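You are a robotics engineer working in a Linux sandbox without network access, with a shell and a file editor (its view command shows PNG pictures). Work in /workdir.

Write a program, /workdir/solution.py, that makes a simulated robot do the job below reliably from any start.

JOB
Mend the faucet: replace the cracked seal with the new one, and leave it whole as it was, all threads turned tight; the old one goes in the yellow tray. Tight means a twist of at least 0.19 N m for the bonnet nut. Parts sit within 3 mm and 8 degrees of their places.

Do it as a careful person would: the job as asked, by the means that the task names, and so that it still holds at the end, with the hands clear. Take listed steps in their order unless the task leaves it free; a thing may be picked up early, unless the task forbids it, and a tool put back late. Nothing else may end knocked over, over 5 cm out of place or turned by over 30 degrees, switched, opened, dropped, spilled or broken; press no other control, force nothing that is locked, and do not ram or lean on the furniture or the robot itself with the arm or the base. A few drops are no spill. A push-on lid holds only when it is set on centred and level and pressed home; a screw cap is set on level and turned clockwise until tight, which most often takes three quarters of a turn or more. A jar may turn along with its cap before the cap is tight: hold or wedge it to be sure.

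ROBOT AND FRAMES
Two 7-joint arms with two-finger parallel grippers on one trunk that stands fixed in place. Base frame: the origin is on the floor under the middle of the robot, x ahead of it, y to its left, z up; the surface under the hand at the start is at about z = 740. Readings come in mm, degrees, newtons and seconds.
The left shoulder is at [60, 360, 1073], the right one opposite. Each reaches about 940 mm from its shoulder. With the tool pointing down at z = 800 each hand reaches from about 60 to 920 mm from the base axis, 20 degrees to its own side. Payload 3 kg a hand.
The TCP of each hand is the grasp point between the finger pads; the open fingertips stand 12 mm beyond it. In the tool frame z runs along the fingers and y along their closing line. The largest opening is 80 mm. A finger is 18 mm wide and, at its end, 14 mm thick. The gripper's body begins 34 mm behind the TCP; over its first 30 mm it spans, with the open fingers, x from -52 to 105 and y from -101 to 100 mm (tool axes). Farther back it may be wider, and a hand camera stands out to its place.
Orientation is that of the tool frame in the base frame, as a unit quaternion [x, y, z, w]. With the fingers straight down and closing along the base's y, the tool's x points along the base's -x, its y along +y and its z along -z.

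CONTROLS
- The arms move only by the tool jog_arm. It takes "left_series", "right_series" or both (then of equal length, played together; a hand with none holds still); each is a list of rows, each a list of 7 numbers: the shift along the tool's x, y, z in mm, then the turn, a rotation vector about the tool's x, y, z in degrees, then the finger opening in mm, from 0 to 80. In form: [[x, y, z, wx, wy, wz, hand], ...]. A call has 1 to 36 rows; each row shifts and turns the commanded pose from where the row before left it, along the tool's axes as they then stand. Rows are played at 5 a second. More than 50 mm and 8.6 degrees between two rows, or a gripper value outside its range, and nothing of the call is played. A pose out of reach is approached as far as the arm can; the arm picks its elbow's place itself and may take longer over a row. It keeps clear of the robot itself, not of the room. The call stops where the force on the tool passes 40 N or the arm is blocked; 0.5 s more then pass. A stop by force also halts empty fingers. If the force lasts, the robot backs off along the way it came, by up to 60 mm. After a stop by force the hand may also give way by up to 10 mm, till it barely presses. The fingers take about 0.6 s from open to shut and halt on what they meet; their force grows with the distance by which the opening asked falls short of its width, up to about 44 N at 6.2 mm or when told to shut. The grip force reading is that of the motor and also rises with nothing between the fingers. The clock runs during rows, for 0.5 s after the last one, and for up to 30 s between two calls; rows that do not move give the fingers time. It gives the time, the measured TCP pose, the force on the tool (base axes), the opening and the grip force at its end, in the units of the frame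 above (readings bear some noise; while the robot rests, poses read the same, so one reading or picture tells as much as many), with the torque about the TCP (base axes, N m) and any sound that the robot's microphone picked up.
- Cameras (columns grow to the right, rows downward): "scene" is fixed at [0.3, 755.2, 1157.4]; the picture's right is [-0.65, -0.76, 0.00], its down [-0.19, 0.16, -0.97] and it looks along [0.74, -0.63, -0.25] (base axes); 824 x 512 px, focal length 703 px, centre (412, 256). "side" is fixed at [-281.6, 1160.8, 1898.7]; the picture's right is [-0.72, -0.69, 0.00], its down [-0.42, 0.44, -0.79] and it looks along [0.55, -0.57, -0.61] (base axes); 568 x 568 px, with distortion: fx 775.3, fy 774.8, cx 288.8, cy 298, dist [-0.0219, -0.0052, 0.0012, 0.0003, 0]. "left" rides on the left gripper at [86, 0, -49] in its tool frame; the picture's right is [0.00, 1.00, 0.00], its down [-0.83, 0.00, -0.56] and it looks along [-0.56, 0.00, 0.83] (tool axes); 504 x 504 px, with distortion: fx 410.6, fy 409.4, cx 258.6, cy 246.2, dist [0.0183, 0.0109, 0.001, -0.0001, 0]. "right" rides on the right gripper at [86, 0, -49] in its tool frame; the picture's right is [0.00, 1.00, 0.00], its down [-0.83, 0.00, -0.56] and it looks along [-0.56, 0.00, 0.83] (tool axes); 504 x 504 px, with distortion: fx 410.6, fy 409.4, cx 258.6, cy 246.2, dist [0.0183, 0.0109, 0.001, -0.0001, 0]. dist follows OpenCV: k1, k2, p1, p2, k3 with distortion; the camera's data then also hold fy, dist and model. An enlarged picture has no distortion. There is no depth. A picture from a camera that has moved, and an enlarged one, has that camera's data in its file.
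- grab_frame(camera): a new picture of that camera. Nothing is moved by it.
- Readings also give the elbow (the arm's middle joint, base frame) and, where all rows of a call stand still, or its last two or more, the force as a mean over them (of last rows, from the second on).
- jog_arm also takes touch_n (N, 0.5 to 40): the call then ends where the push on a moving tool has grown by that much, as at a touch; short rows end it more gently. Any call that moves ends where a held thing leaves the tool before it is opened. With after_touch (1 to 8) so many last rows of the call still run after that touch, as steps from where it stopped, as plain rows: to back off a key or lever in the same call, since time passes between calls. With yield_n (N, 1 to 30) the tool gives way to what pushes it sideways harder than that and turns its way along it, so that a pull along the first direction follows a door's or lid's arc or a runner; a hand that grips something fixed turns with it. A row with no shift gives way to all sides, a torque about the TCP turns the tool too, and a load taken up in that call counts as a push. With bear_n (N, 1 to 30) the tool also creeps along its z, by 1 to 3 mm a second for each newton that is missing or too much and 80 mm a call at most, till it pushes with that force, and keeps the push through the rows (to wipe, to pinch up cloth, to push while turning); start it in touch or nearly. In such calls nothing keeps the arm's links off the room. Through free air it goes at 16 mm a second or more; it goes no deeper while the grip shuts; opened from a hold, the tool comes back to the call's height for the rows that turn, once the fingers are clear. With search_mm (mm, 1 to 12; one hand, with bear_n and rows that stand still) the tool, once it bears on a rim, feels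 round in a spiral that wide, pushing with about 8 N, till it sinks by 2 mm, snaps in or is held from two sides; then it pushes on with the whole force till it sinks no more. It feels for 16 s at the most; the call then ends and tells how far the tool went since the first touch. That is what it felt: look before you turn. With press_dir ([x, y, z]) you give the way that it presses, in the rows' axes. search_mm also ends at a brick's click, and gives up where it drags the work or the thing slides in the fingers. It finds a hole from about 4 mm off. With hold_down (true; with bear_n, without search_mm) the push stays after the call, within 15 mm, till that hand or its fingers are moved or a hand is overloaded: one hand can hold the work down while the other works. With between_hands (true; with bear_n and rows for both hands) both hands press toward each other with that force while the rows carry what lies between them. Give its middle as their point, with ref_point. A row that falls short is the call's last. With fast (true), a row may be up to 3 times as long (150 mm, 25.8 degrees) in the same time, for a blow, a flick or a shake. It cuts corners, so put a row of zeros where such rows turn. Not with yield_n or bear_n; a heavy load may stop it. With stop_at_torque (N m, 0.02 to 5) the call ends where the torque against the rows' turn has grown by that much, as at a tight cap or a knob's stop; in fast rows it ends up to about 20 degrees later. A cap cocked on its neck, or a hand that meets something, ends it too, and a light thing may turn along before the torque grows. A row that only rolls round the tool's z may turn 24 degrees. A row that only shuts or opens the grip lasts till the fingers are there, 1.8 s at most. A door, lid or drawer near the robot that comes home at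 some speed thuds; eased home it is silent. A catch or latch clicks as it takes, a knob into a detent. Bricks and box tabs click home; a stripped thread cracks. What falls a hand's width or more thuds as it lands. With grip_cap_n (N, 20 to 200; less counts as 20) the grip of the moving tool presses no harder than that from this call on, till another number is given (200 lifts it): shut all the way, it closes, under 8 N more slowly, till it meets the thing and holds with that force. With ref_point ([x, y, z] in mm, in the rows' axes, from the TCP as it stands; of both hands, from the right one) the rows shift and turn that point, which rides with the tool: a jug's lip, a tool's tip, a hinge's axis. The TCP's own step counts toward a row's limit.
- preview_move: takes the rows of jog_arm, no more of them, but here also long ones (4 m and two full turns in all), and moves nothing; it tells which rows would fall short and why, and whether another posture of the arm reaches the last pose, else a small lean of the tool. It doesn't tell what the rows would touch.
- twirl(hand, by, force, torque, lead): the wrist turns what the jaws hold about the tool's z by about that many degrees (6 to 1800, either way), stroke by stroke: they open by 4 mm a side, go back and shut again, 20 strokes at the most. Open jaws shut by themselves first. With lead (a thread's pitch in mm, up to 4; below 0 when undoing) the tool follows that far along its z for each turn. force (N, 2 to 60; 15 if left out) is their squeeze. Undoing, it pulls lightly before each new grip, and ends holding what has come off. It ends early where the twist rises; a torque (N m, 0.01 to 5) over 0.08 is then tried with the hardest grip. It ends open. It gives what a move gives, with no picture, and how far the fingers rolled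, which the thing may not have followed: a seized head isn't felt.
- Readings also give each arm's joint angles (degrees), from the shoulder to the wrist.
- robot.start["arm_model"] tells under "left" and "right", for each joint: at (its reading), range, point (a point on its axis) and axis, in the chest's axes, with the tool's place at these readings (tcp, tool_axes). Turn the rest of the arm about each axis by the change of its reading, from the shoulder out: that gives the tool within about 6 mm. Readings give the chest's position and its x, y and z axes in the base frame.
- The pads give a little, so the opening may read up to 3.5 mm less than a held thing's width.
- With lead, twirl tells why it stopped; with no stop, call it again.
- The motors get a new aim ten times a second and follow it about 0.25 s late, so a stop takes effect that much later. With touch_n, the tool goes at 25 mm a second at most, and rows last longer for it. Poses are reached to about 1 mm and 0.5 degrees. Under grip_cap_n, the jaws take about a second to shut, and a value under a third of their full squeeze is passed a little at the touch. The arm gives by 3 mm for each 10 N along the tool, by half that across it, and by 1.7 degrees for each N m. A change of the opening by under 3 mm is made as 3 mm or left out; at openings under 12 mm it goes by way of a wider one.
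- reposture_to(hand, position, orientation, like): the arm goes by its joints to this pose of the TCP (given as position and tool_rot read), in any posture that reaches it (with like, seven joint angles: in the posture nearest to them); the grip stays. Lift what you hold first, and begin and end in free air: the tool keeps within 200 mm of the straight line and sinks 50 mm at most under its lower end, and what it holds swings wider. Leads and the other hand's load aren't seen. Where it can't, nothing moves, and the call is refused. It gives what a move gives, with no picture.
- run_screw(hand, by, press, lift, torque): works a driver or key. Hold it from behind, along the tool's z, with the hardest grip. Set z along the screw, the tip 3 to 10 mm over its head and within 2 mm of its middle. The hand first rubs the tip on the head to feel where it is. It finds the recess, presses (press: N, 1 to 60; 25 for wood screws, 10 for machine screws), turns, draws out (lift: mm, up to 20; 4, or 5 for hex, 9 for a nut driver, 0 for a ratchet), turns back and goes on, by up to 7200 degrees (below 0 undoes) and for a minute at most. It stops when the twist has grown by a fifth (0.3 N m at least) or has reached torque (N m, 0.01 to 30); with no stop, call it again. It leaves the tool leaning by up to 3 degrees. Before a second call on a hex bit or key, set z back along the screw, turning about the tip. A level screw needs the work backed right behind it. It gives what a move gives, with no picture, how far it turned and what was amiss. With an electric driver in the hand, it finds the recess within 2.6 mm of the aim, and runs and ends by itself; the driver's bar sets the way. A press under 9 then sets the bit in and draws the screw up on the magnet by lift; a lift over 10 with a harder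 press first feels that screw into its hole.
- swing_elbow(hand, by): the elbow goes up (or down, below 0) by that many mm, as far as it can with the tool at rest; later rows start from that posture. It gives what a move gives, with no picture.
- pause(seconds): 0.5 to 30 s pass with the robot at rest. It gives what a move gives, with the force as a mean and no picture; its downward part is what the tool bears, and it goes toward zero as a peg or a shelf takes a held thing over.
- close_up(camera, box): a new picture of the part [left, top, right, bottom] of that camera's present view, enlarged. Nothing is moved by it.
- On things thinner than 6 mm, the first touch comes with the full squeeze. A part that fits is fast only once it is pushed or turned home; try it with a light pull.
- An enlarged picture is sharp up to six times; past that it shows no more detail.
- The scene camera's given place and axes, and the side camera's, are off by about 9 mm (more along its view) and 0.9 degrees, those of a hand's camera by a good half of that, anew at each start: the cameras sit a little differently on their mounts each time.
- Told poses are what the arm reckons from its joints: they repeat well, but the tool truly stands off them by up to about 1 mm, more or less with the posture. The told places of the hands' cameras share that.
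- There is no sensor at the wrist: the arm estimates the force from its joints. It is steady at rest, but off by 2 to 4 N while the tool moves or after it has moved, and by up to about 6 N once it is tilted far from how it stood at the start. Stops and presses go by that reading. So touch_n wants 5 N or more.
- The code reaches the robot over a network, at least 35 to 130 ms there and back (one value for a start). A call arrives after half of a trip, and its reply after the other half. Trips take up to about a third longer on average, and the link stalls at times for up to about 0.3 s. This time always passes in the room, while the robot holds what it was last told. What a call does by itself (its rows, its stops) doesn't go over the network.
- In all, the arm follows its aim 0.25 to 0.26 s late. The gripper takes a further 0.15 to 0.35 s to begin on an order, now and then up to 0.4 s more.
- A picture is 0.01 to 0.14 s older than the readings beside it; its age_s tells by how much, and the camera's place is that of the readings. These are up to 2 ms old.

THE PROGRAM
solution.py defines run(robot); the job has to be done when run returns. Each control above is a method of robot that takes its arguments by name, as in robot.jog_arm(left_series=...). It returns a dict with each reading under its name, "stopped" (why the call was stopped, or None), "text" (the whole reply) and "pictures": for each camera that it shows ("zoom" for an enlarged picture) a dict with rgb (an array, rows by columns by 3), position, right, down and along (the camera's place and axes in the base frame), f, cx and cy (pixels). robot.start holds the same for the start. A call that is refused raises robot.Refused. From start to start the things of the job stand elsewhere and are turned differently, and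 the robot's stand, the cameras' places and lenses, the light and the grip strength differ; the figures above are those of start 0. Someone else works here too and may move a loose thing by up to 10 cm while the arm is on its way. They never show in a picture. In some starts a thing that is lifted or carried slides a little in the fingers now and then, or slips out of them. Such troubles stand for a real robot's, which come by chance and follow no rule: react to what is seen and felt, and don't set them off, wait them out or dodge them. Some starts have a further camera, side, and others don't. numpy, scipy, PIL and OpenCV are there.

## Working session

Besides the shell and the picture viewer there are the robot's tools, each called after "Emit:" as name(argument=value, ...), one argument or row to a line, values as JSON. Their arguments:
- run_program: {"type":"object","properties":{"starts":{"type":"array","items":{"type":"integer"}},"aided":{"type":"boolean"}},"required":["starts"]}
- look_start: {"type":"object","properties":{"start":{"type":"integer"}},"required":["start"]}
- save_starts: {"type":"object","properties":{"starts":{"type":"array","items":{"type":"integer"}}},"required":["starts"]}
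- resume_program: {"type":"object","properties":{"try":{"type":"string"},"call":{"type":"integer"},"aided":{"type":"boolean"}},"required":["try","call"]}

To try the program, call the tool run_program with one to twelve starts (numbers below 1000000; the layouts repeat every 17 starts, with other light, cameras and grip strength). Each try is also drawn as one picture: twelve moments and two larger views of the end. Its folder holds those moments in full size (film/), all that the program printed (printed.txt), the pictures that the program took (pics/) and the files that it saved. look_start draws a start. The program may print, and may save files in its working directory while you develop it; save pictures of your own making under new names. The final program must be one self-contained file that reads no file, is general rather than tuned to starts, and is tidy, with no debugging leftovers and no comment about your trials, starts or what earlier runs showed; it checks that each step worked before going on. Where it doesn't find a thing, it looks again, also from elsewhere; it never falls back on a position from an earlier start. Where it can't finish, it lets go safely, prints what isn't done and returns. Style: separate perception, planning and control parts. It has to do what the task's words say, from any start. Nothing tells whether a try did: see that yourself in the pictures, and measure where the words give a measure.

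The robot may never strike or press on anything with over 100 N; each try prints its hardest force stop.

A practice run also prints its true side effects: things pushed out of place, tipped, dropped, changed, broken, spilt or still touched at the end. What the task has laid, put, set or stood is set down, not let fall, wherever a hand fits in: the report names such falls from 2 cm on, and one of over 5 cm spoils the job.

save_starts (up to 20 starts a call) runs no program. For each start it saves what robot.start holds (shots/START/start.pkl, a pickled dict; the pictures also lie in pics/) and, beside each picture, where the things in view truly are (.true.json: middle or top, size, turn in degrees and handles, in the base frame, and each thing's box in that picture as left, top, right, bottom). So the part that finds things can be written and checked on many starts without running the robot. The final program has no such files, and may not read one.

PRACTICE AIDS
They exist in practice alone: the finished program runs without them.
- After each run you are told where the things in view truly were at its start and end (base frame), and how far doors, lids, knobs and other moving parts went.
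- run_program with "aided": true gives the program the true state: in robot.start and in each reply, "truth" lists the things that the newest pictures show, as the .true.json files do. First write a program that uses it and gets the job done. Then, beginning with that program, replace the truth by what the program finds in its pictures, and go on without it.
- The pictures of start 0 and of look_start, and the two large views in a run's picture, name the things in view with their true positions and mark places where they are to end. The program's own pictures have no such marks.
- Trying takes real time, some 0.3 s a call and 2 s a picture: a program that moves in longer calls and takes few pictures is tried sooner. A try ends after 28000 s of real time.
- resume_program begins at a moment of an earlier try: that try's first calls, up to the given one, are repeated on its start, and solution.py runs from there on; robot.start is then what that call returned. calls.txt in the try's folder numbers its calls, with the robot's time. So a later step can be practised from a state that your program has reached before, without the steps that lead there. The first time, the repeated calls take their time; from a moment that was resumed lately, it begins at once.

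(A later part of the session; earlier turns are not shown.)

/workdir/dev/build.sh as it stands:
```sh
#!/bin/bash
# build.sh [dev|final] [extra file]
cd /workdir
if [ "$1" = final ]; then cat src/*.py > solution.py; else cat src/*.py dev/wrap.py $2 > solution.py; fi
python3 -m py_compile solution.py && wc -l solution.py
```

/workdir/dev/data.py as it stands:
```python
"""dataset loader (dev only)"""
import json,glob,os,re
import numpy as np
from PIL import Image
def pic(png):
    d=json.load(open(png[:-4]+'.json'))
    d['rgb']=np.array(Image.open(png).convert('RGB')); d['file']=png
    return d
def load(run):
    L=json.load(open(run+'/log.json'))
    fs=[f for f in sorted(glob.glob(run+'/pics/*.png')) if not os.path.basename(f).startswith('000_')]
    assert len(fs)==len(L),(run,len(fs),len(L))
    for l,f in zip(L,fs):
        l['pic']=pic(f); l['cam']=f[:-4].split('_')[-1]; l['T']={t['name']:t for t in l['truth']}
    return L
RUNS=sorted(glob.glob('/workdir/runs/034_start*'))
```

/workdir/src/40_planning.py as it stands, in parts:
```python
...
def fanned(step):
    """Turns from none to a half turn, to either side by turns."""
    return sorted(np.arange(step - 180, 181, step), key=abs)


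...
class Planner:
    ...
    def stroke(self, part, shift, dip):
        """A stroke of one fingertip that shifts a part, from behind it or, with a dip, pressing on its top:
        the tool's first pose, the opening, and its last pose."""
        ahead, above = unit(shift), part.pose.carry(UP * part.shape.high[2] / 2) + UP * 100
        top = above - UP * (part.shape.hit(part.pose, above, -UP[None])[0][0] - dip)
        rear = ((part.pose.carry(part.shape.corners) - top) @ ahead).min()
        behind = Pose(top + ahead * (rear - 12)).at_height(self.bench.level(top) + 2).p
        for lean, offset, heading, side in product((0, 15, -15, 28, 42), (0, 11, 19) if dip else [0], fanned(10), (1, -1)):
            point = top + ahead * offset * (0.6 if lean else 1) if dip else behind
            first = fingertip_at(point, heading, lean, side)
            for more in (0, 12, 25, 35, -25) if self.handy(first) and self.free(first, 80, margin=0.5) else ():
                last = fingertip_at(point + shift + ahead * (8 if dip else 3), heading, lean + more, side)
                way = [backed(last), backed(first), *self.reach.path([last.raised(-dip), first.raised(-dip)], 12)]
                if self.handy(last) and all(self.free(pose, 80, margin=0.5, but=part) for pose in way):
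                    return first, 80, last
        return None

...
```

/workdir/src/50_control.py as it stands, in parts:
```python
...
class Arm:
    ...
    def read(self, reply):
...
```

```bash
cd /workdir; cat src/70_job.py; cat dev/wrap.py dev/resume.sh dev/sum.sh dev/stress.py
```

```text
# ----------------------------------------------------------------------- job

class Job(Skills):
    """The repair, step by step; each step is tried again from what is then seen if it goes wrong."""

    ATTEMPTS = 10
    NUDGES = ((0, 0), (0, 0), (0, 0.7), (0, -0.7), (0, 0), (0.7, 0), (0, 1.2), (0, -1.2), (-0.7, 0))

    def __init__(self, robot):
        super().__init__(robot)
        self.shots, self.more_shots = [], self.lookouts()
        self.nudges = {part: cycle(self.NUDGES) for part in self.bench.parts}

    def shoot(self):
        """Adds a view from the next lookout to the survey; returns whether there was one left."""
        for arm, pose in islice(self.more_shots, 1):
            self.shots.append((arm, self.look_from(arm, pose)))
            return True
        return False

    def spot(self, thing):
        """Finds a thing in the survey's views, and takes more of them if they do not show it."""
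        while True:
            views = [view for _, view in self.shots]
            pose, score = identify(views, thing, self.bench.known(but=thing), self.bench.bounds)
            if score > self.SEEN:
                thing.put(pose)
                return
            if not self.shoot():
                raise Trouble(f"the {thing.name} is nowhere to be seen")

    def survey(self):
        bench = self.bench
        for _ in range(3 - len(self.shots)):
            self.shoot()
        bench.enclose(table_bounds([view for _, view in self.shots]))
        if bench.faucet.pose is None:
            self.spot(bench.whole)
            self.place_faucet(bench.whole.pose)
        self.spot(bench.leaflet)

    def place_faucet(self, pose):
        bench = self.bench
        bench.faucet.pose = upright(pose.at_height(TABLE).p, pose.heading)
        for part in (bench.old_seal, bench.cartridge, bench.nut, bench.sleeve, bench.handle):
            part.put(bench.seat(part), fitted=True)

    def calibrate(self, arm):
        """Looks at the faucet from several sides till the camera's mount accounts for all the views.
        The left camera, which guides the fitting, also fixes the faucet's place."""
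        faucet, views = self.bench.faucet, [view for owner, view in self.shots if owner is arm]
        sides, slack = ((60, 0, -60, -120, -170), 10.0) if arm is self.left else ((-60, 0, 60), 0.5)
        for offset, enough in ((0, 0.5), (-25, 0.5), (20, 0.35)):
            poses = [arm.plan.viewpoint(faucet.pose.carry(UP * 140), side + offset, (240, 300, 380)) for side in sides]
            views += [self.look_from(arm, pose) for pose in poses if pose]
            mount, pose, support = calibrate(views, self.bench.whole.shape, faucet.pose, slack)
            if support > enough and len(views) >= len(sides):
                arm.camera.mount = mount
                if arm is self.left:
                    self.place_faucet(pose)
                return
        raise Trouble(f"the {arm.side} camera's pictures of the faucet do not agree")

    def pick(self, part):
        """Takes a part in the left hand, from the table or off the faucet."""
        arm, bench = self.left, self.bench
        self.reach_plainly(arm, part)
        if part is bench.old_seal and bench.seated(part):
            bench.faucet.pose = Pose(part.pose.at_height(TABLE).p, bench.faucet.pose.R)
        if part is bench.nut and part.fitted:
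            self.unscrew(arm, part)
            self.take(arm, part, pull=15)
        else:
            self.take(arm, part)

    def unscrew(self, arm, nut):
        """Turns the nut back till it comes off, or till the hand has followed the whole thread and more."""
        top = self.bench.seat(nut).p[2] + THREAD_LENGTH
        for _ in range(5):
            turns = (top + nut.grips[0] - arm.pose.p[2]) / PITCH + 1
            if turns < 0.3:
                break
            if "come off" in arm.twirl(by=-360 * min(turns, 5), force=30, lead=-PITCH):
                top = arm.pose.p[2] - nut.grips[0]
                break
        nut.pose = upright(arm.pose.at_height(top).p, arm.pose.heading)

    def take_off(self, part):
        if part.fitted:
            self.pick(part)
            self.park(self.left, self.left)

    def lies_in_tray(self, seal):
        """Whether the seal was last seen in the tray, and a new look bears that out."""
        bench = self.bench
        for view in self.close_looks(bench.tray.middle, 1) if bench.in_tray(seal.middle) else ():
            self.measure(view, bench.tray)
            self.measure(view, seal)
        return bench.in_tray(seal.middle)

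    def discard(self, seal):
        """Lays the cracked seal in the tray, with a hand that reaches it."""
        if self.lies_in_tray(seal):
            return
        load = seal, tool_pose(UP * seal.grips[0], 0).inverse()
        arm = next((arm for arm in self.arms if arm.plan.discarding(load)), None)
        if arm is None:
            raise Trouble("neither hand reaches the tray")
        if arm is self.left:
            self.pick(seal)
        else:
            self.take_off(seal)
            self.reach_plainly(arm, seal)
            self.take(arm, seal)
        for tool, _ in filter(None, [arm.plan.discarding(arm.load)]):
            self.go(arm, tool.raised(75))
            self.measure(arm.look(), self.bench.tray, hidden=[(seal.shape, arm.pose @ arm.load[1])])
        self.set_down(arm, lambda: arm.plan.discarding(arm.load))
        if not self.lies_in_tray(seal):
            raise Trouble("the cracked seal missed the tray")

    def lower_onto_seat(self, arm, part):
        """Lowers the held part till it is down, or on its thread or its catch; returns whether it got there.
        Where a hard part sticks, the hand feels round for the fit. A soft one tips in the fingers toward
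        what it has caught on, which shows how far off it was held."""
        def stuck():
            return arm.pose.p[2] - seating.p[2] > part.leeway

        seating = arm.plan.seating(arm.load)
        entry = arm.plan.clear_of(seating, arm.width, arm.load).p[2] - seating.p[2]
        self.go(arm, seating.raised(entry + 4))
        self.check_hold(arm)
        seating = arm.plan.seating(arm.load) @ Pose((*next(self.nudges[part]), 0))
        arm.move(seating.raised(entry), step=4)
        arm.move(seating.raised(entry - 4), step=2)
        arm.feel(seating.raised(-4), 7)
        if stuck() and not part.squeeze:
            arm.search()
        if not stuck():
            return True
        pushed = arm.pose
        arm.move(seating.raised(entry), step=5)
        if part.squeeze:
            self.check_hold(arm)
            off = (self.bench.seat(part).p - pushed.carry(arm.load[1].p))[:2] @ pushed.R[:2, 0]
            arm.load = part, arm.load[1].moved((np.clip(off, -2, 2), 0, 0))
        return False

    def insert(self, arm, part):
        """Tries a few times; a cartridge that fell may also be held a quarter turn off its pins."""
        for spin in (-90, 90, -90, 90):
            if self.lower_onto_seat(arm, part):
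                return
            if part is self.bench.cartridge:
                arm.load = part, arm.load[1] @ upright((0, 0, 0), spin)
        raise Trouble(f"the {part.name} does not go in")

    def tighten(self, arm):
        with suppress(Bump):
            return any("torque asked for" in arm.twirl(by=1800, force=20, lead=PITCH, torque=0.4) for _ in range(5))
        return False

    def press_home(self, arm, part):
        """Presses on the top of a part with the fingertips."""
        top = tool_pose(part.pose.carry(UP * (part.shape.high[2] + 12)), self.bench.faucet.pose.heading)
        self.go(arm, top.raised(8), part.width - 26)
        arm.feel(top.raised(-20), 30, step=2)
        arm.move(top.raised(10), step=12)

    def inspect(self, part):
        """Looks at a fitted part from where the hand would reach for it."""
        seat = self.bench.seat(part)
        self.go(self.left, backed(tool_pose(seat.carry(UP * part.grips[0]), seat.heading)), part.opening)
        self.measure(self.left.look(), part)

    def put_on(self, part):
        arm, bench, firm = self.left, self.bench, True
        if part is bench.ring and bench.cartridge.shape is RINGED_CARTRIDGE:
            bench.part_ring(bench.seat(part), fitted=True)
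        if part is bench.nut or not bench.seated(part):
            self.pick(part)
            self.insert(arm, part)
            firm = part is not bench.nut or self.tighten(arm)
            self.let_go(arm, part.opening, fitted=True)
        if part is bench.sleeve:
            self.press_home(arm, part)
        self.inspect(part)
        if not (firm and bench.seated(part)):
            raise Trouble(f"the {part.name} does not sit right")

    def persist(self, step, *things):
        """Runs a step till it works; poses that an arm misses are avoided for the next few attempts."""
        bumped = False
        for attempt in range(self.ATTEMPTS):
            for arm in self.arms if attempt % 4 == 0 else ():
                arm.plan.missed.clear()
            try:
                self.regain(bumped)
                return step(*things)
            except (Trouble, self.robot.Refused) as trouble:
                if attempt == self.ATTEMPTS - 1:
                    raise
                bumped = isinstance(trouble, Bump)
                print(f"Trying again: {trouble}")

    def steps(self):
        bench = self.bench
        yield "look over the table", self.survey
        for arm in self.arms:
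            yield f"calibrate the {arm.side} camera", self.calibrate, arm
        for thing in (bench.leaflet, bench.tray, bench.new_seal):
            yield f"find the {thing.name}", self.spot, thing
        for part in (bench.handle, bench.sleeve, bench.nut, bench.cartridge):
            yield f"take off the {part.name}", self.take_off, part
        yield "lay the cracked seal in the tray", self.discard, bench.old_seal
        for part in (bench.new_seal, bench.cartridge, bench.ring, bench.nut, bench.sleeve, bench.handle):
            yield f"put on the {part.name}", self.put_on, part
        yield "see that the cracked seal is still in the tray", self.discard, bench.old_seal

    def stand_clear(self):
        for arm, release in product(self.arms, (self.put_aside, self.lower_and_leave)):
            with suppress(Trouble, self.robot.Refused):
                if arm.load:
                    release(arm)
        with suppress(Trouble, self.robot.Refused):
            self.busy.retire()


def run(robot):
    job = Job(robot)
    steps = list(job.steps())
    try:
        while steps:
            job.persist(*steps[0][1:])
            steps.pop(0)
        print("The faucet is mended.")
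    except (Trouble, robot.Refused) as trouble:
        print(f"Stopped: {trouble}. Not done: {', '.join(step[0] for step in steps)}.")
    finally:
        job.stand_clear()


# ======================= dev wrapper (not part of the solution) =======================
import json, time, traceback, pickle, base64
np.set_printoptions(precision=1, suppress=True, linewidth=220)
TR={}; NAMES={'cracked seal':'cracked seal','new seal':'new seal','cartridge':'faucet cartridge','nut':'bonnet nut','sleeve':'trim sleeve','handle':'faucet handle','tray':'yellow tray','leaflet':'faucet leaflet','ring':'pressure ring'}
STATE=None; HOOK={}; ARMLOG=[]
class Spy:
    def __init__(s,robot):
        s.r=robot; s.start=robot.start; s.Refused=robot.Refused; s.n=0; s.log=[]; s.last=robot.start; s.fresh=set(); s.elbow=0
        for t in robot.start.get('truth',[]): TR[t['name']]=t
    def __getattr__(s,name):
        f=getattr(s.r,name)
        def g(**kw):
            res=f(**kw); s.n+=1; was=s.last
            if 'left_position' in res: s.last=res; s.elbow=min(s.elbow,res['right_elbow'][1]); ARMLOG.append({'call':s.n,**{k:list(res[k]) for k in res if k.endswith(('_position','_tool_rot','_elbow','joint angles')) and k[0] in 'lr'}})
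            if 'heard' in res.get('text',''): print('  ',s.n,[l[-60:] for l in res['text'].split('\n') if 'heard' in l][0])
            if name=='twirl': print('  ',s.n,'twirl',round(kw['by']),'dz %.1f'%(res['left_position'][2]-was['left_position'][2]),res['stopped'],'gap',res['left_finger_gap'],'%.0fs'%(res['time_s']-was['time_s']))
            elif res.get('stopped') and ('as much as was asked' not in res['stopped']): print('   STOPPED',s.n,res['stopped'][:(70 if 'left the' in res['stopped'] else 200)])
            for t in res.get('truth',[]): TR[t['name']]=t
            if res.get('pictures') and name=='grab_frame':
                c=kw['camera']; s.fresh={t['name'] for t in res.get('truth',[])}
                s.log.append(dict(call=s.n,tag=TAG[-1],p=list(s.last[c+'_position']),R=Rotation.from_quat(s.last[c+'_tool_rot']).as_matrix().tolist(),gap=s.last[c+'_finger_gap'],truth=res.get('truth',[])))
                json.dump(s.log,open('log.json','w'),default=float)
            return res
        return g
TAG=['']
def v3(v): return '('+' '.join('%.1f'%x for x in v)+')'
def err(thing,pose):
    t=TR.get(NAMES.get(thing.name))
    if pose is None: return 'none'
    o=f'{v3(pose.p)} h{pose.heading:.0f} t{pose.tilt:.1f}'
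    if t and t['name'] in S.fresh and 'centre' in t:
        o+=f" E{v3(pose.carry(thing.shape.middle)-t['centre'])}"
        if abs(pose.tilt-t['tilt'])>2: o+=f" tilt{t['tilt']}"
    return o
def logged(name,short):
    f=globals()[name]
    def g(view,thing,*a):
        t0=time.process_time(); pose,score=f(view,thing,*a)
        x=''
        if name=='fit_held': x=f' mv{v3(pose.p-a[0].p)}'
        if name=='fit_stacked': o=JOB.bench.seat(thing).inverse()@pose; x=f' off{v3(o.p)}'
        dt=time.process_time()-t0
        print(f'  {S.n} {short} {thing.name} s{score:.2f} {err(thing,pose)}{x}'+(f' {dt:.0f}s' if dt>3 else ''))
        return pose,score
    globals()[name]=g
for n in (('identify','id'),('track','trk'),('fit_stacked','stk'),('fit_held','held')): logged(*n)
_cal=calibrate
def calibrate(views,*a):
    m,p,s=_cal(views,*a); print(f'  {S.n} cal n{len(views)} {v3(m.p)} {v3(turn_vector(m.R))} F{v3(p.p)} {p.heading:.1f} s{s:.2f}'); return m,p,s
_persist=Job.persist
def PR(p): return None if p is None else (p.p,p.R)
def UNP(p): return None if p is None else Pose(*p)
def persist(self,step,*parts):
    global JOB; JOB=self
    k=len(TAG)-1; TAG.append(step.__name__+' '+' '.join(getattr(p,'name',None) or p.side for p in parts)); b=self.bench
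    if STATE and k<STATE['step']: return
    if STATE and k==STATE['step']:
        b.enclose(STATE['bounds'])
        for t in b.things: t.put(UNP(STATE['poses'].get(t.name)),t.name in STATE['fitted'])
        b.cartridge.shape=CARTRIDGE if STATE['bare'] else RINGED_CARTRIDGE
        for a in self.arms: c=STATE['cams'][a.side]; a.camera.mount=Pose(*c[:2]); a.camera.cast=c[2]; a.gap=STATE['gaps'][a.side]; a.aim=UNP(STATE['aims'][a.side])
        self.busy=getattr(self,STATE['busy'])
    print(f"STEP {TAG[-1]} c{S.n} t{S.last['time_s']:.0f} cpu{time.process_time():.0f}")
    state=dict(poses={t.name:PR(t.pose) for t in b.things},fitted=[p.name for p in b.parts if p.fitted],bounds=b.bounds,cams={a.side:(a.camera.mount.p,a.camera.mount.R,a.camera.cast) for a in self.arms},busy=self.busy.side,step=k,gaps={a.side:a.gap for a in self.arms},aims={a.side:PR(a.aim) for a in self.arms},bare=b.cartridge.shape is CARTRIDGE,start={k:S.start[k] for k in ('arm_model','chest position','chest axes')})
    if k>5: pickle.dump(state,open(f'state_{S.n:03d}.pkl','wb'))
    if TAG[-1] in HOOK: HOOK[TAG[-1]](self)
    return _persist(self,step,*parts)
Job.persist=persist
_feel=Arm.feel
def feel(self,goal,force,step=3.0):
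    a=self.pose; r=_feel(self,goal,force,step)
    print(f'  {S.n} feel {self.side[0]} {v3(a.p-goal.p)}>{v3(self.pose.p-goal.p)} h{self.reach.angles(goal)[0]:.0f} l{np.linalg.norm(swing(-UP,goal.R[:,2])):.0f} w{self.width:.1f}'+(' touch' if r else '')); return r
Arm.feel=feel
_run=run
def run(robot):
    global S
    S=Spy(robot)
    if STATE: S.start={**STATE['start'],**robot.start}
    try: _run(S)
    except BaseException: traceback.print_exc(file=__import__('sys').stdout)
    json.dump(ARMLOG,open('arm.json','w'),default=float)
    print(f"END calls {S.n} t{S.last['time_s']:.0f} cpu{time.process_time():.0f} elbow{S.elbow}")
    print(' '*2500)
#!/bin/bash
# resume.sh run call [extra]
cd /workdir; python3 -c "
import base64; print('\nSTATE=pickle.loads(base64.b64decode(%r))'%base64.b64encode(open('runs/$1/state_%03d.pkl'%$2,'rb').read()))" > /tmp/state.py
dev/build.sh dev "/tmp/state.py $3"
#!/bin/bash
# short summary of the last n tries
cd /workdir; for d in $(ls -d runs/* | tail -${1:-1}); do echo "== $d"; grep -E 'INJECT|Trying|Stopped|mended|END|STOPPED|heard|Error|File' $d/printed.txt | grep -vE 'heard: (pop|snap|thud)|part slipped' | cut -c1-${W:-150} | uniq -c | head -${H:-25}; done


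# practice only: lets the load fall now and then, to exercise the recovery
import random
RNG=random.Random(); RATE=0.025; MAXDROPS=4; DROPS=[]
_play=Arm.play
def play(self,poses,**o):
    far=len(poses)>3 and (np.linalg.norm((poses[-1].p-self.aim.p)[:2])>20 or poses[-1].p[2]>self.aim.p[2]+10)
    if self.load and self.width>5 and far and len(DROPS)<MAXDROPS and RNG.random()<RATE*len(poses):
        k=RNG.randrange(1,min(len(poses),33)); goals=(poses+[poses[-1]]*3)[:k+3]
        o_=(goals[k+1]@self.load[1]).p-JOB.bench.faucet.pose.p
        if o_[2]<40 or np.linalg.norm(o_[:2])<8 and o_[2]<self.load[0].seat.p[2]+18 or DROPS.count(self.load[0].name)>1: return _play(self,poses,**o)
        steps=[a.inverse()@b for a,b in zip([self.aim,*goals],goals)]
        rows=[[*s.p.tolist(),*turn_vector(s.R).tolist(),float(self.gap if i<k else min(self.width+8,80))] for i,s in enumerate(steps)]
        DROPS.append(self.load[0].name); print('INJECT',self.load[0].name,v3((goals[k+1]@self.load[1]).p-JOB.bench.faucet.pose.p),'call',S.n+1)
        self.read(self.robot.jog_arm(**{self.side+'_series':rows})); self.aim=self.pose
        _play(self,[self.aim]*3); self.gap=0; _play(self,[self.aim]*2); self.aim=self.pose
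        return 'the held thing left the tool'
    return _play(self,poses,**o)
Arm.play=play
```

```bash
cd /workdir/dev; python3 - <<'EOF'
import re
p='../src/40_planning.py'
s=open(p).read()
old='''        for lean, offset, heading, side in product((0, 15, -15, 28, 42), (0, 11, 19) if dip else [0], fanned(10), (1, -1)):
'''
new='''        offsets = (0, 11, 19) if dip else [0]
        for lean, offset, heading, side in product((0, 15, -15, 28, 42), offsets, fanned(10), (1, -1)):
'''
assert old in s
open(p,'w').write(s.replace(old,new))
EOF
cd /workdir; cat src/*.py | awk 'length>120'; ls runs/063_start1/; dev/resume.sh 063_start1 118
```

```text
arm.json
calls.txt
film
film.png
log.json
pics
printed.txt
solution.py
state_028.pkl
state_046.pkl
state_062.pkl
state_083.pkl
state_098.pkl
state_118.pkl
1847 solution.py
```

Emit:
resume_program(
  try="063_start1",
  call=118,
  aided=true,
)

```text
start 1: the program ran to its end; ended at 1400 s after 266 calls; force stops 1, the hardest at 40 N; side effects: none; picture: runs/064_start1/film.png
truly, at the start (base frame, mm): new seal middle [757.0, 20.0, 745.0], turned 62.0 degrees; faucet handle middle [670.0, 57.0, 936.0], turned -90.0 degrees; trim sleeve middle [670.0, 20.0, 879.0], turned -90.0 degrees; scrap top [599.0, -276.0, 744.0], turned 130.0 degrees; yellow tray middle [599.0, -276.0, 752.0], turned 130.0 degrees; faucet leaflet middle [906.0, 277.0, 873.0], turned -95.0 degrees
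truly, at the end (base frame, mm): new seal middle [670.0, 20.0, 860.0], turned 90.0 degrees; faucet handle middle [670.0, 57.0, 936.0], turned -90.0 degrees; trim sleeve middle [670.0, 20.0, 879.0], turned -89.0 degrees; cracked seal middle [581.0, -256.0, 748.0], turned 149.0 degrees; scrap top [597.0, -275.0, 744.0], turned 130.0 degrees
```

```bash
cd /workdir; cat runs/064_start1/printed.txt | cut -c1-170 | head -150
```

```text
STEP put_on new seal c0 t391 cpu1
  2 trk new seal s0.75 (756.5 19.3 741.2) h62 t0.1 E(-0.5 -0.7 0.8)
Trying again: the new seal offers no steady grasp
  6 trk new seal s0.34 (758.4 19.1 741.2) h62 t0.1 E(1.4 -0.9 0.8)
  9 trk new seal s0.71 (757.9 18.0 741.3) h62 t0.2 E(0.9 -2.0 0.9)
  11 feel r (0.6 -0.0 35.1)>(0.1 -0.3 -0.2) h360 l0 w79.9
  26 trk new seal s0.65 (799.0 19.1 741.3) h62 t0.2 E(-1.0 0.1 1.9)
  30 trk new seal s0.66 (800.8 17.3 740.5) h63 t0.1 E(0.8 -1.8 1.1)
  32 trk new seal s0.67 (800.6 17.6 740.2) h63 t0.2 E(0.6 -1.4 0.8)
  34 feel r (-0.2 -0.1 35.3)>(-0.5 -0.0 0.0) h360 l0 w79.9
  47 trk new seal s0.65 (846.9 19.1 740.2) h62 t0.2 E(0.9 -0.9 0.8)
Trying again: the arm fell short of its goal
   STOPPED 52 stopped in row 10 (right hand): the arm was blocked (forearm on something outside); the commanded pose is now the measured one
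  58 trk new seal s0.82 (846.3 19.6 739.8) h63 t0.2 E(0.3 -0.4 0.4)
  60 trk new seal s0.82 (846.9 19.8 739.8) h63 t0.2 E(0.9 -0.2 0.4)
  62 feel l (-5.5 -6.7 34.0)>(0.3 -0.2 -0.9) h230 l15 w79.5
  63 feel l (0.3 -0.2 9.1)>(0.6 -0.7 7.4) h230 l15 w79.5 touch
   STOPPED 67 stopped in row 2 (left hand): the force on the tool passed its limit at 40 N (the readings are from after the stop); the commanded pose is now the measured 
  70 trk new seal s0.68 (845.5 17.7 739.8) h67 t0.2 E(0.5 -0.3 0.4)
  75 trk new seal s0.72 (846.2 16.2 739.9) h67 t0.2 E(1.2 -1.8 0.5)
  77 trk new seal s0.72 (846.1 16.3 740.0) h67 t0.2 E(1.1 -1.8 0.6)
  79 feel r (-14.2 -8.4 30.3)>(0.4 -0.2 -0.3) h390 l28 w79.9
  80 feel r (0.4 -0.2 9.7)>(0.4 -0.2 7.3) h390 l28 w79.9 touch
  93 trk new seal s0.71 (843.2 13.9 739.9) h67 t0.2 E(1.2 -1.1 0.5)
  98 trk new seal s0.72 (843.2 12.8 740.1) h67 t0.3 E(1.2 -2.2 0.7)
  100 trk new seal s0.73 (843.7 12.9 740.1) h67 t0.3 E(1.7 -2.1 0.7)
  102 feel r (-14.4 -8.7 31.1)>(-0.3 -0.8 -0.6) h390 l28 w79.9
  103 feel r (-0.3 -0.8 9.4)>(0.3 -0.6 7.1) h390 l28 w79.9 touch
  116 trk new seal s0.70 (841.8 10.8 740.0) h67 t0.3 E(0.8 -1.2 0.6)
  120 trk new seal s0.82 (842.1 9.9 740.0) h67 t0.3 E(1.1 -2.1 0.6)
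  122 trk new seal s0.81 (842.1 9.9 740.1) h67 t0.3 E(1.1 -2.1 0.7)
  124 feel r (-8.7 2.6 34.2)>(0.5 -0.6 0.1) h340 l15 w79.9
  125 feel r (0.5 -0.6 10.1)>(0.4 0.1 7.3) h340 l15 w79.9 touch
  137 trk new seal s0.70 (838.9 2.0 740.0) h72 t0.3 E(0.9 -1.1 0.6)
  141 trk new seal s0.70 (839.2 2.5 739.8) h72 t0.2 E(1.2 -0.5 0.4)
  143 trk new seal s0.69 (839.7 2.8 739.9) h72 t0.2 E(1.7 -0.2 0.5)
  145 feel r (-10.9 -10.5 32.5)>(0.4 0.4 0.4) h225 l26 w55.9
  147 feel r (0.4 0.3 -16.5)>(0.9 0.1 0.5) h225 l26 w32.9
  148 held new seal s0.91 (840.5 2.1 757.0) h71 t0.2 E(1.5 0.1 -0.4) mv(0.4 -0.4 1.1)
  150 held new seal s0.96 (420.5 -209.4 766.7) h116 t0.1 E(0.5 0.6 0.3) mv(-0.6 0.0 0.1)
  152 feel r (-0.6 -0.1 14.6)>(0.3 -0.9 3.9) h270 l26 w32.9 touch
  156 trk new seal s0.85 (419.1 -211.1 739.9) h117 t0.1 E(0.1 -0.1 0.5)
  160 trk new seal s0.85 (418.7 -211.5 740.2) h117 t0.1 E(-0.3 -0.5 0.8)
  162 trk new seal s0.85 (418.7 -211.5 740.3) h117 t0.1 E(-0.3 -0.5 0.9)
  164 feel l (0.3 0.7 34.8)>(0.3 0.2 0.2) h117 l0 w55.5
  166 feel l (0.4 0.1 -15.7)>(0.2 0.5 0.6) h117 l0 w32.9
  167 held new seal s0.85 (418.9 -211.0 756.6) h117 t0.3 E(-0.1 -1.0 0.2) mv(0.3 0.2 -0.1)
  170 held new seal s0.76 (670.0 19.8 885.4) h90 t0.1 E(-0.0 -1.2 0.0) mv(1.3 -0.0 0.1)
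  173 feel l (0.8 0.2 23.8)>(0.5 -0.3 4.1) h90 l1 w33.7 touch
  178 stk new seal s0.90 (669.6 19.4 856.1) h90 t0.7 E(-0.4 -0.6 0.7) off(0.1 0.5 0.1)
STEP put_on cartridge c178 t1142 cpu241
  180 trk cartridge s0.44 (419.9 179.7 739.7) h93 t0.5 E(-0.0 -1.6 0.2)
  182 trk cartridge s0.44 (420.1 179.6 739.7) h92 t0.6 E(0.1 -1.8 0.2)
  184 feel l (-0.6 -0.3 34.7)>(-0.8 0.0 -0.0) h92 l0 w55.9
  186 feel l (-0.8 0.0 -16.0)>(-0.5 -0.2 0.5) h92 l0 w33.7
  187 held cartridge s0.73 (419.5 179.6 756.1) h91 t1.1 E(-0.4 -1.0 -0.4) mv(-0.8 0.3 -0.1)
  189 held cartridge s0.78 (669.9 18.8 885.1) h89 t0.4 E(-0.3 -1.2 -0.4) mv(0.1 -0.0 -0.3)
  192 feel l (-0.1 0.1 16.0)>(0.4 -0.2 3.7) h92 l1 w33.7 touch
  197 stk cartridge s0.80 (670.4 19.5 864.7) h90 t0.6 E(0.4 -0.8 0.2) off(0.1 -0.4 -0.3)
STEP put_on ring c197 t1169 cpu243
  199 stk ring s0.87 (670.2 19.2 896.4) h90 t0.8 E(0.2 -0.9 0.6) off(-0.2 -0.2 0.0)
STEP put_on nut c199 t1171 cpu244
  201 trk nut s0.73 (509.8 -120.5 739.9) h-161 t0.1 E(-0.2 -0.6 -0.6)
  203 trk nut s0.73 (509.8 -120.5 739.9) h-162 t0.2 E(-0.2 -0.6 -0.6)
  205 feel l (-0.1 -0.1 35.5)>(-0.4 -0.1 -0.3) h78 l0 w69.9
  207 feel l (-0.2 -0.0 -16.3)>(0.2 0.1 0.3) h78 l0 w46.2
  208 held nut s0.82 (510.0 -120.2 757.0) h-161 t0.2 E(-0.0 -0.4 0.5) mv(-0.3 0.1 0.5)
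  210 held nut s0.77 (670.0 19.9 948.4) h-150 t0.2 E(0.1 -1.1 0.9) mv(-0.3 0.1 0.0)
  213 feel l (0.1 0.2 99.5)>(-0.2 -0.3 10.7) h90 l0 w46.2 touch
   214 twirl 1800 dz -3.8 None gap 70.3 69s
   216 twirl 1800 dz -0.9 the twist at the wrist rose to the torque asked for gap 71.8 43s
  221 stk nut s0.86 (669.8 19.2 843.8) h89 t0.2 E(-0.2 -0.9 0.3) off(-0.2 0.2 -0.2)
STEP put_on sleeve c221 t1320 cpu247
  223 trk sleeve s0.58 (539.9 240.7 739.9) h88 t0.1 E(-0.1 -1.2 0.1)
  225 trk sleeve s0.56 (539.8 240.9 739.7) h95 t0.1 E(-0.2 -1.0 -0.1)
  227 feel l (-0.0 0.7 35.2)>(0.1 0.3 -0.1) h90 l0 w77.7
  229 feel l (-0.1 0.3 -16.0)>(-0.0 0.6 -0.4) h90 l0 w55.1
  230 held sleeve s0.73 (539.4 241.3 755.6) h96 t0.1 E(-0.5 -0.7 -0.3) mv(-0.3 0.1 0.2)
  232 held sleeve s0.75 (670.4 19.5 947.2) h97 t0.5 E(0.2 -1.3 -0.7) mv(0.3 -0.1 0.3)
  235 feel l (0.5 -0.1 103.9)>(0.4 0.2 5.4) h90 l0 w55.1 touch
   240 heard: snap
  240 feel l (-0.3 0.2 27.2)>(0.0 -0.3 19.0) h90 l0 w30.3 touch
  243 stk sleeve s0.85 (670.0 19.2 838.1) h97 t0.1 E(-0.1 -0.8 -0.8) off(-0.1 0.0 0.1)
STEP put_on handle c243 t1360 cpu250
  245 trk handle s0.53 (510.2 24.4 739.6) h90 t0.2 E(0.0 -0.6 0.6)
  247 trk handle s0.57 (510.1 24.4 739.7) h90 t0.2 E(-0.1 -0.6 0.8)
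  249 feel l (0.0 0.7 35.6)>(0.2 0.2 -0.3) h90 l0 w60.7
  251 feel l (0.1 0.3 -16.3)>(0.2 0.7 -0.2) h90 l0 w39.2
  252 held handle s0.83 (510.2 24.7 755.8) h90 t0.2 E(-0.0 -0.1 -0.4) mv(0.1 -0.1 -0.1)
  254 held handle s0.86 (670.5 20.0 947.3) h90 t0.4 E(0.3 -0.7 -0.0) mv(-0.0 -0.1 -0.5)
  257 feel l (-0.2 0.3 24.1)>(0.5 -0.1 3.8) h90 l0 w39.2 touch
  262 stk handle s0.86 (669.9 19.1 920.5) h90 t3.4 E(-0.2 -0.8 0.2) off(0.0 0.2 0.1)
STEP discard cracked seal c262 t1390 cpu252
  264 trk tray s0.60 (596.8 -274.9 740.6) h-50 t0.3 E(-0.2 0.1 0.6)
  264 trk cracked seal s0.66 (581.4 -257.2 744.0) h-31 t0.2 E(0.5 -1.2 0.6)
The faucet is mended.
END calls 266 t1400 cpu254 elbow-568.0
                                                                                                                                                                          
```

View /workdir/runs/064_start1/film.png

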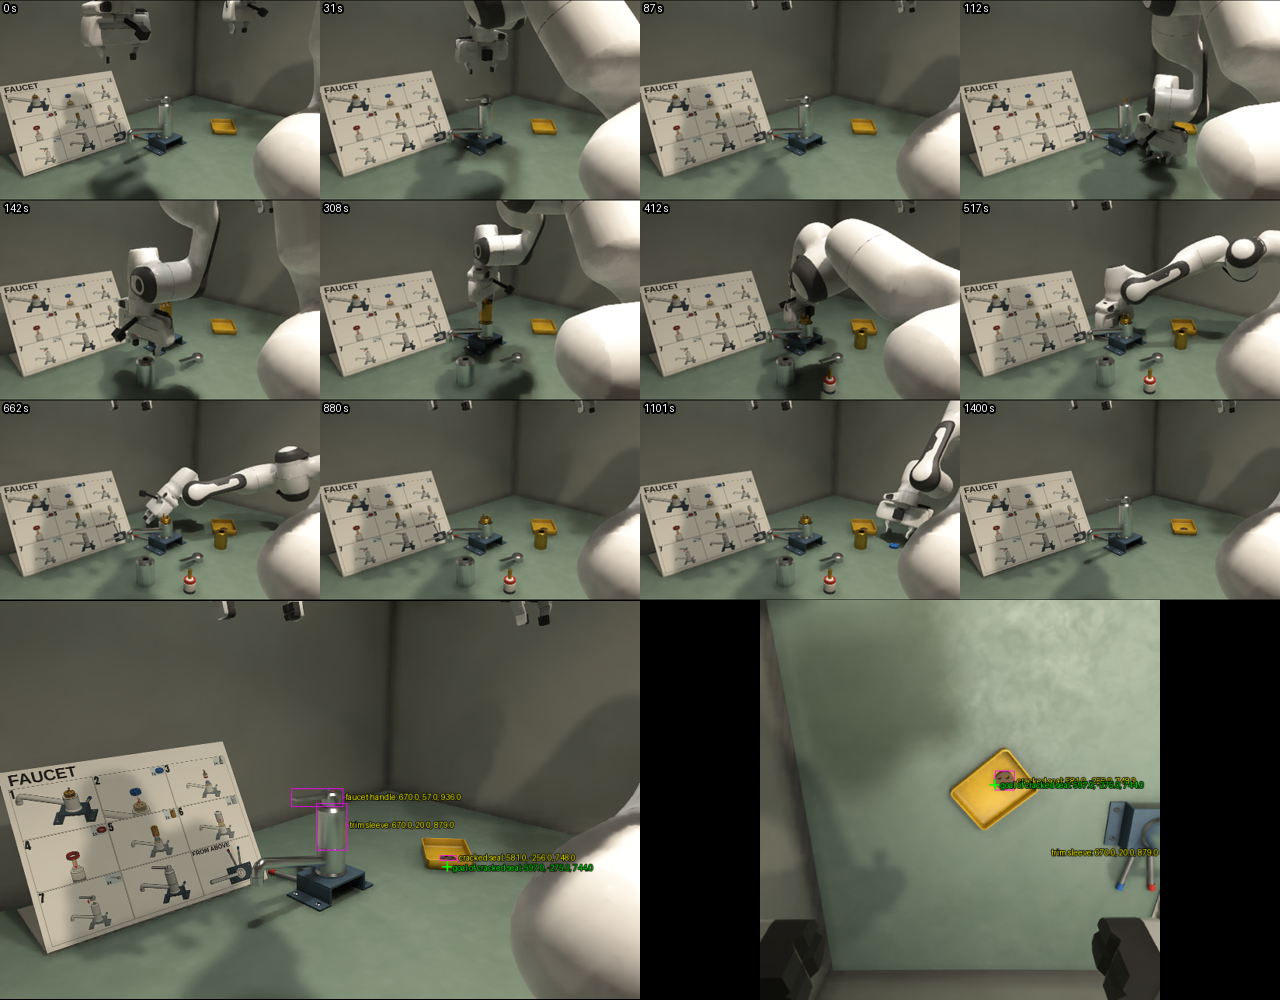

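```bash
cd /workdir; cat dev/armat.py; python3 dev/armat.py 064_start1 30 56 right; python3 dev/armat.py 064_start1 58 70 left; cat dev/t_l1.py dev/plib.py
```

```text
import json,sys,numpy as np
from scipy.spatial.transform import Rotation
L=json.load(open(f'/workdir/runs/{sys.argv[1]}/arm.json')); a,b=int(sys.argv[2]),int(sys.argv[3]); s=sys.argv[4] if len(sys.argv)>4 else 'left'
for r in L:
    if a<=r['call']<=b:
        R=Rotation.from_quat(r[s+'_tool_rot']).as_matrix()
        print(r['call'],np.round(r[s+'_position'],1),'h%.0f'%np.degrees(np.arctan2(R[1,0],R[0,0])),'z',np.round(R[:,2],3),np.round(r[s+'_joint angles']).astype(int),np.round(r[s+'_elbow']).astype(int))
31 [771.5 -29.6 800.1] h0 z [ 0.002  0.006 -1.   ] [  15   67   18   54  -19   61 -149] [ 364 -251 1123]
33 [771.4 -29.6 789.3] h0 z [-0.004 -0.    -1.   ] [  16   69   18   52  -19   62 -149] [ 364 -248 1113]
34 [771.1 -29.5 754. ] h0 z [-0.006 -0.    -1.   ] [  16   74   17   48  -19   60 -149] [ 365 -244 1086]
35 [779.2 -28.9 755.1] h0 z [ 0.074  0.004 -0.997] [  16   72   16   53  -21   54 -147] [ 365 -247 1097]
36 [786.8 -28.8 754.8] h0 z [ 0.144  0.002 -0.99 ] [  17   71   15   56  -22   48 -145] [ 365 -247 1102]
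37 [794.1 -29.8 755.7] h0 z [ 0.219  0.    -0.976] [  17   70   13   58  -25   43 -143] [ 364 -247 1108]
38 [801.6 -29.2 755.8] h0 z [ 0.283  0.001 -0.959] [  18   70   11   60  -26   38 -141] [ 364 -245 1108]
39 [809.1 -29.4 756.6] h0 z [ 0.348  0.001 -0.937] [  19   69    9   61  -28   34 -138] [ 363 -243 1108]
40 [816.5 -28.8 756.8] h0 z [ 0.42   0.001 -0.908] [  20   70    6   61  -31   29 -135] [ 362 -240 1106]
41 [817.2 -29.7 756.7] h0 z [ 0.42   0.001 -0.908] [  20   70    6   61  -31   29 -135] [ 362 -240 1106]
42 [817.2 -29.7 756.7] h0 z [ 0.42   0.001 -0.908] [  20   70    6   61  -31   29 -135] [ 362 -240 1106]
43 [798.1 -29.8 797.9] h0 z [ 0.42   0.001 -0.908] [  20   60    6   73  -32   28 -132] [ 353 -244 1159]
44 [ 480.8 -330.4 1247.7] h-180 z [-0.246  0.004 -0.969] [  7 -14  -3 106   0 102   4] [  61 -364 1400]
45 [ 480.3 -330.4 1247.8] h-180 z [-0.244  0.004 -0.97 ] [  2 -15   1 106   1 102   3] [  59 -359 1400]
46 [ 480.1 -329.8 1248.2] h-180 z [-0.244  0.004 -0.97 ] [  2 -15   1 106   1 102   3] [  60 -359 1400]
48 [ 480.4 -329.8 1248. ] h-180 z [-0.244  0.004 -0.97 ] [  2 -15   1 106   1 102   3] [  60 -359 1400]
49 [ 480.3 -329.9 1248. ] h-180 z [-0.244  0.004 -0.97 ] [  2 -15   1 106   1 102   3] [  60 -359 1400]
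50 [765.6 -75.1 875. ] h11 z [ 0.228  0.575 -0.786] [  -4   48   29   93   26   23 -208] [ 344 -342 1233]
51 [821.7 -23.5 800. ] h54 z [ 0.308  0.658 -0.687] [ -20   99   76   65  -66   31 -208] [ 378 -391 1004]
52 [ 701.1 -130.5 1007.2] h54 z [ 0.308  0.661 -0.684] [ -56   74   84  112  -63   33 -192] [ 300 -568 1149]
53 [822.  -23.2 951.3] h54 z [ 0.312  0.661 -0.682] [ -24   84   77   74  -59   36 -202] [ 381 -417 1091]
54 [ 480.3 -329.7 1248.1] h180 z [-0.242 -0.002 -0.97 ] [  2 -15   1 106   1 102   4] [  59 -358 1400]
55 [ 480.2 -329.8 1247.9] h180 z [-0.244 -0.002 -0.97 ] [  2 -15   1 106   1 102   4] [  60 -358 1400]
56 [ 480.2 -329.8 1247.9] h180 z [-0.244 -0.002 -0.97 ] [  2 -15   1 106   1 102   4] [  60 -358 1400]
59 [800.1  41.5 809.6] h-130 z [ 0.162  0.198 -0.967] [ 26  70   1  47 -17  61  84] [ 352  218 1105]
61 [799.2  41.9 799.9] h-130 z [ 0.173  0.201 -0.964] [ 26  70   0  48 -18  59  85] [ 352  218 1105]
62 [805.   48.4 765. ] h-130 z [ 0.172  0.198 -0.965] [ 26  77   0  41 -17  60  84] [ 355  219 1066]
63 [805.3  47.9 763.3] h-130 z [ 0.169  0.197 -0.966] [ 25  77   0  40 -17  60  84] [ 355  220 1062]
64 [805.8  47.6 762.9] h-130 z [ 0.173  0.192 -0.966] [ 25  77   0  41 -17  59  84] [ 355  220 1064]
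65 [800.5  45.5 763.3] h-129 z [ 0.143  0.149 -0.978] [ 24  75   2  43 -15  58  83] [ 356  223 1073]
66 [794.8  41.6 761.7] h-130 z [ 0.12   0.124 -0.985] [ 24  74   3  45 -15  58  82] [ 357  224 1079]
67 [791.9  40.6 760.7] h-130 z [ 0.109  0.106 -0.988] [ 23  74   4  47 -14  57  82] [ 358  226 1083]
68 [786.8  35.6 805.5] h-130 z [ 0.105  0.111 -0.988] [ 24  67   4  53 -14  59  82] [ 353  226 1123]
69 [767.6  46.7 977.1] h156 z [-0.083  0.034 -0.996] [ 17  59  18  40 -15  87   4] [ 352  247 1166]
from t_shift import *
b,_=restore('063_start1',118); L,R=planners(b); s=b.new_seal
for x,y in eval(sys.argv[1]):
    s.put(upright((x,y,740),62)); t=time.time(); print('==',x,y)
    for k in range(4):
        d=decide(L,R,s,L,SEARCHES,s.rests[:1])
        if d: print('  grasp',d[0],desc(d[1]),d[5],round(time.time()-t)); break
        r=next(((sh,n,r,dip) for dip,sh,(n,P) in product((0,3),L.slides(s,[L,R]),(('L',L),('R',R))) for r in [P.stroke(s,sh,dip)] if r),None)
        if not r: print('  STUCK',s.pose.p); break
        print('  ',r[0],r[1],desc(r[2][0]),desc(r[2][2]),r[3],round(time.time()-t),flush=True); s.put(s.pose.moved(r[0]))
import sys; sys.path.insert(0,'/workdir/dev')
from data import *
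import pickle,time
for f in sorted(glob.glob('/workdir/src/[1-4]*.py')): exec(compile(open(f).read(),f,'exec'))
np.set_printoptions(precision=1, suppress=True, linewidth=200)
START=pickle.load(open('/workdir/shots/0/start.pkl','rb'))
def planners(b):
    l,r=Reach(START,'left'),Reach(START,'right'); return Planner(b,l,r),Planner(b,r,l)
def restore(run,call):
    st=pickle.load(open(f'/workdir/runs/{run}/state_{call:03d}.pkl','rb')); b=Bench(); b.enclose(st['bounds'])
    for t in b.things:
        p=st['poses'].get(t.name); t.put(None if p is None else Pose(*p),t.name in st['fitted'])
    cams={}
    for s,c in st['cams'].items(): cams[s]=Camera(); cams[s].mount=Pose(*c[:2]); cams[s].cast=c[2]
    return b,cams
def desc(g): return f"{g.p} h{bearing(turn(-swing(-UP,g.R[:,2]))@g.R[:,0]):.0f} l{np.linalg.norm(swing(-UP,g.R[:,2]))*np.sign(g.R[2,0]):.0f}"
def why(P,pose,gap,load=None,but=None,margin=1.5):
    b=P.bench; limbs=P.reach.limbs(pose,gap)
    if limbs is None: return '. '
    if not P.handy(pose): return ', '
    limbs+=[(load[0].shape, pose @ load[1])] if load else []
    for n,(s,p) in zip('ffhwap',limbs):
        for t in b.things:
            if t.pose is not None and t is not but and s.meets(p,t.shape,t.pose,margin): return n+t.name[0].upper()
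        for o in b.walls:
            if s.meets(p,*o,margin): return n+'W'
        for o in P.other_arm:
            if s.meets(p,*o,margin): return n+'A'
    return 'ok'
```

```bash
cd /workdir; sed -n '1,400p' runs/064_start1/calls.txt | sed -n '145,195p' | cut -c1-200; ls runs/064_start1/pics | head -80
```

```text
145 562.5 s jog_arm
146 563.3 s reposture_to
147 569.8 s jog_arm
148 569.9 s grab_frame
149 571.6 s jog_arm
150 571.7 s grab_frame
151 573.3 s jog_arm
152 575.7 s jog_arm
153 582.3 s jog_arm
154 588.9 s jog_arm
155 595.5 s jog_arm
156 602.1 s jog_arm
157 608.8 s jog_arm
158 615.4 s jog_arm
159 622.0 s jog_arm
160 628.6 s jog_arm
161 630.2 s jog_arm
162 637.6 s jog_arm
163 638.6 s reposture_to
164 642.3 s jog_arm
165 642.5 s grab_frame
166 651.1 s jog_arm
167 651.9 s reposture_to
168 659.9 s jog_arm
169 662.3 s jog_arm
170 664.9 s jog_arm
171 666.8 s jog_arm
172 672.4 s reposture_to
173 703.3 s jog_arm
174 704.1 s reposture_to
175 709.1 s jog_arm
176 709.2 s grab_frame
177 711.1 s jog_arm
178 711.2 s grab_frame
179 713.1 s jog_arm
180 715.5 s jog_arm
181 717.4 s jog_arm
182 718.4 s jog_arm
183 725.0 s jog_arm
184 731.6 s jog_arm
185 732.6 s jog_arm
186 734.2 s jog_arm
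187 737.9 s jog_arm
188 738.0 s grab_frame
189 771.6 s jog_arm
190 772.8 s reposture_to
191 780.8 s jog_arm
192 781.6 s jog_arm
193 781.7 s grab_frame
194 783.7 s jog_arm
195 783.8 s grab_frame
143_left.json
143_left.png
146_left.json
146_left.png
151_right.json
151_right.png
154_right.json
154_right.png
174_left.json
174_left.png
179_right.json
179_right.png
181_right.json
181_right.png
198_left.json
198_left.png
211_left.json
211_left.png
213_left.json
213_left.png
223_left.json
223_left.png
229_right.json
229_right.png
231_right.json
231_right.png
248_left.json
248_left.png
254_right.json
254_right.png
256_right.json
256_right.png
273_left.json
273_left.png
278_right.json
278_right.png
280_right.json
280_right.png
296_left.json
296_left.png
300_right.json
300_right.png
302_right.json
302_right.png
307_right.json
307_right.png
309_right.json
309_right.png
316_right.json
316_right.png
320_left.json
320_left.png
322_left.json
322_left.png
327_left.json
327_left.png
330_left.json
330_left.png
338_left.json
338_left.png
340_left.json
340_left.png
342_left.json
342_left.png
347_left.json
347_left.png
350_left.json
350_left.png
358_left.json
358_left.png
360_left.json
360_left.png
362_left.json
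362_left.png
364_left.json
364_left.png
369_left.json
369_left.png
371_left.json
371_left.png
```

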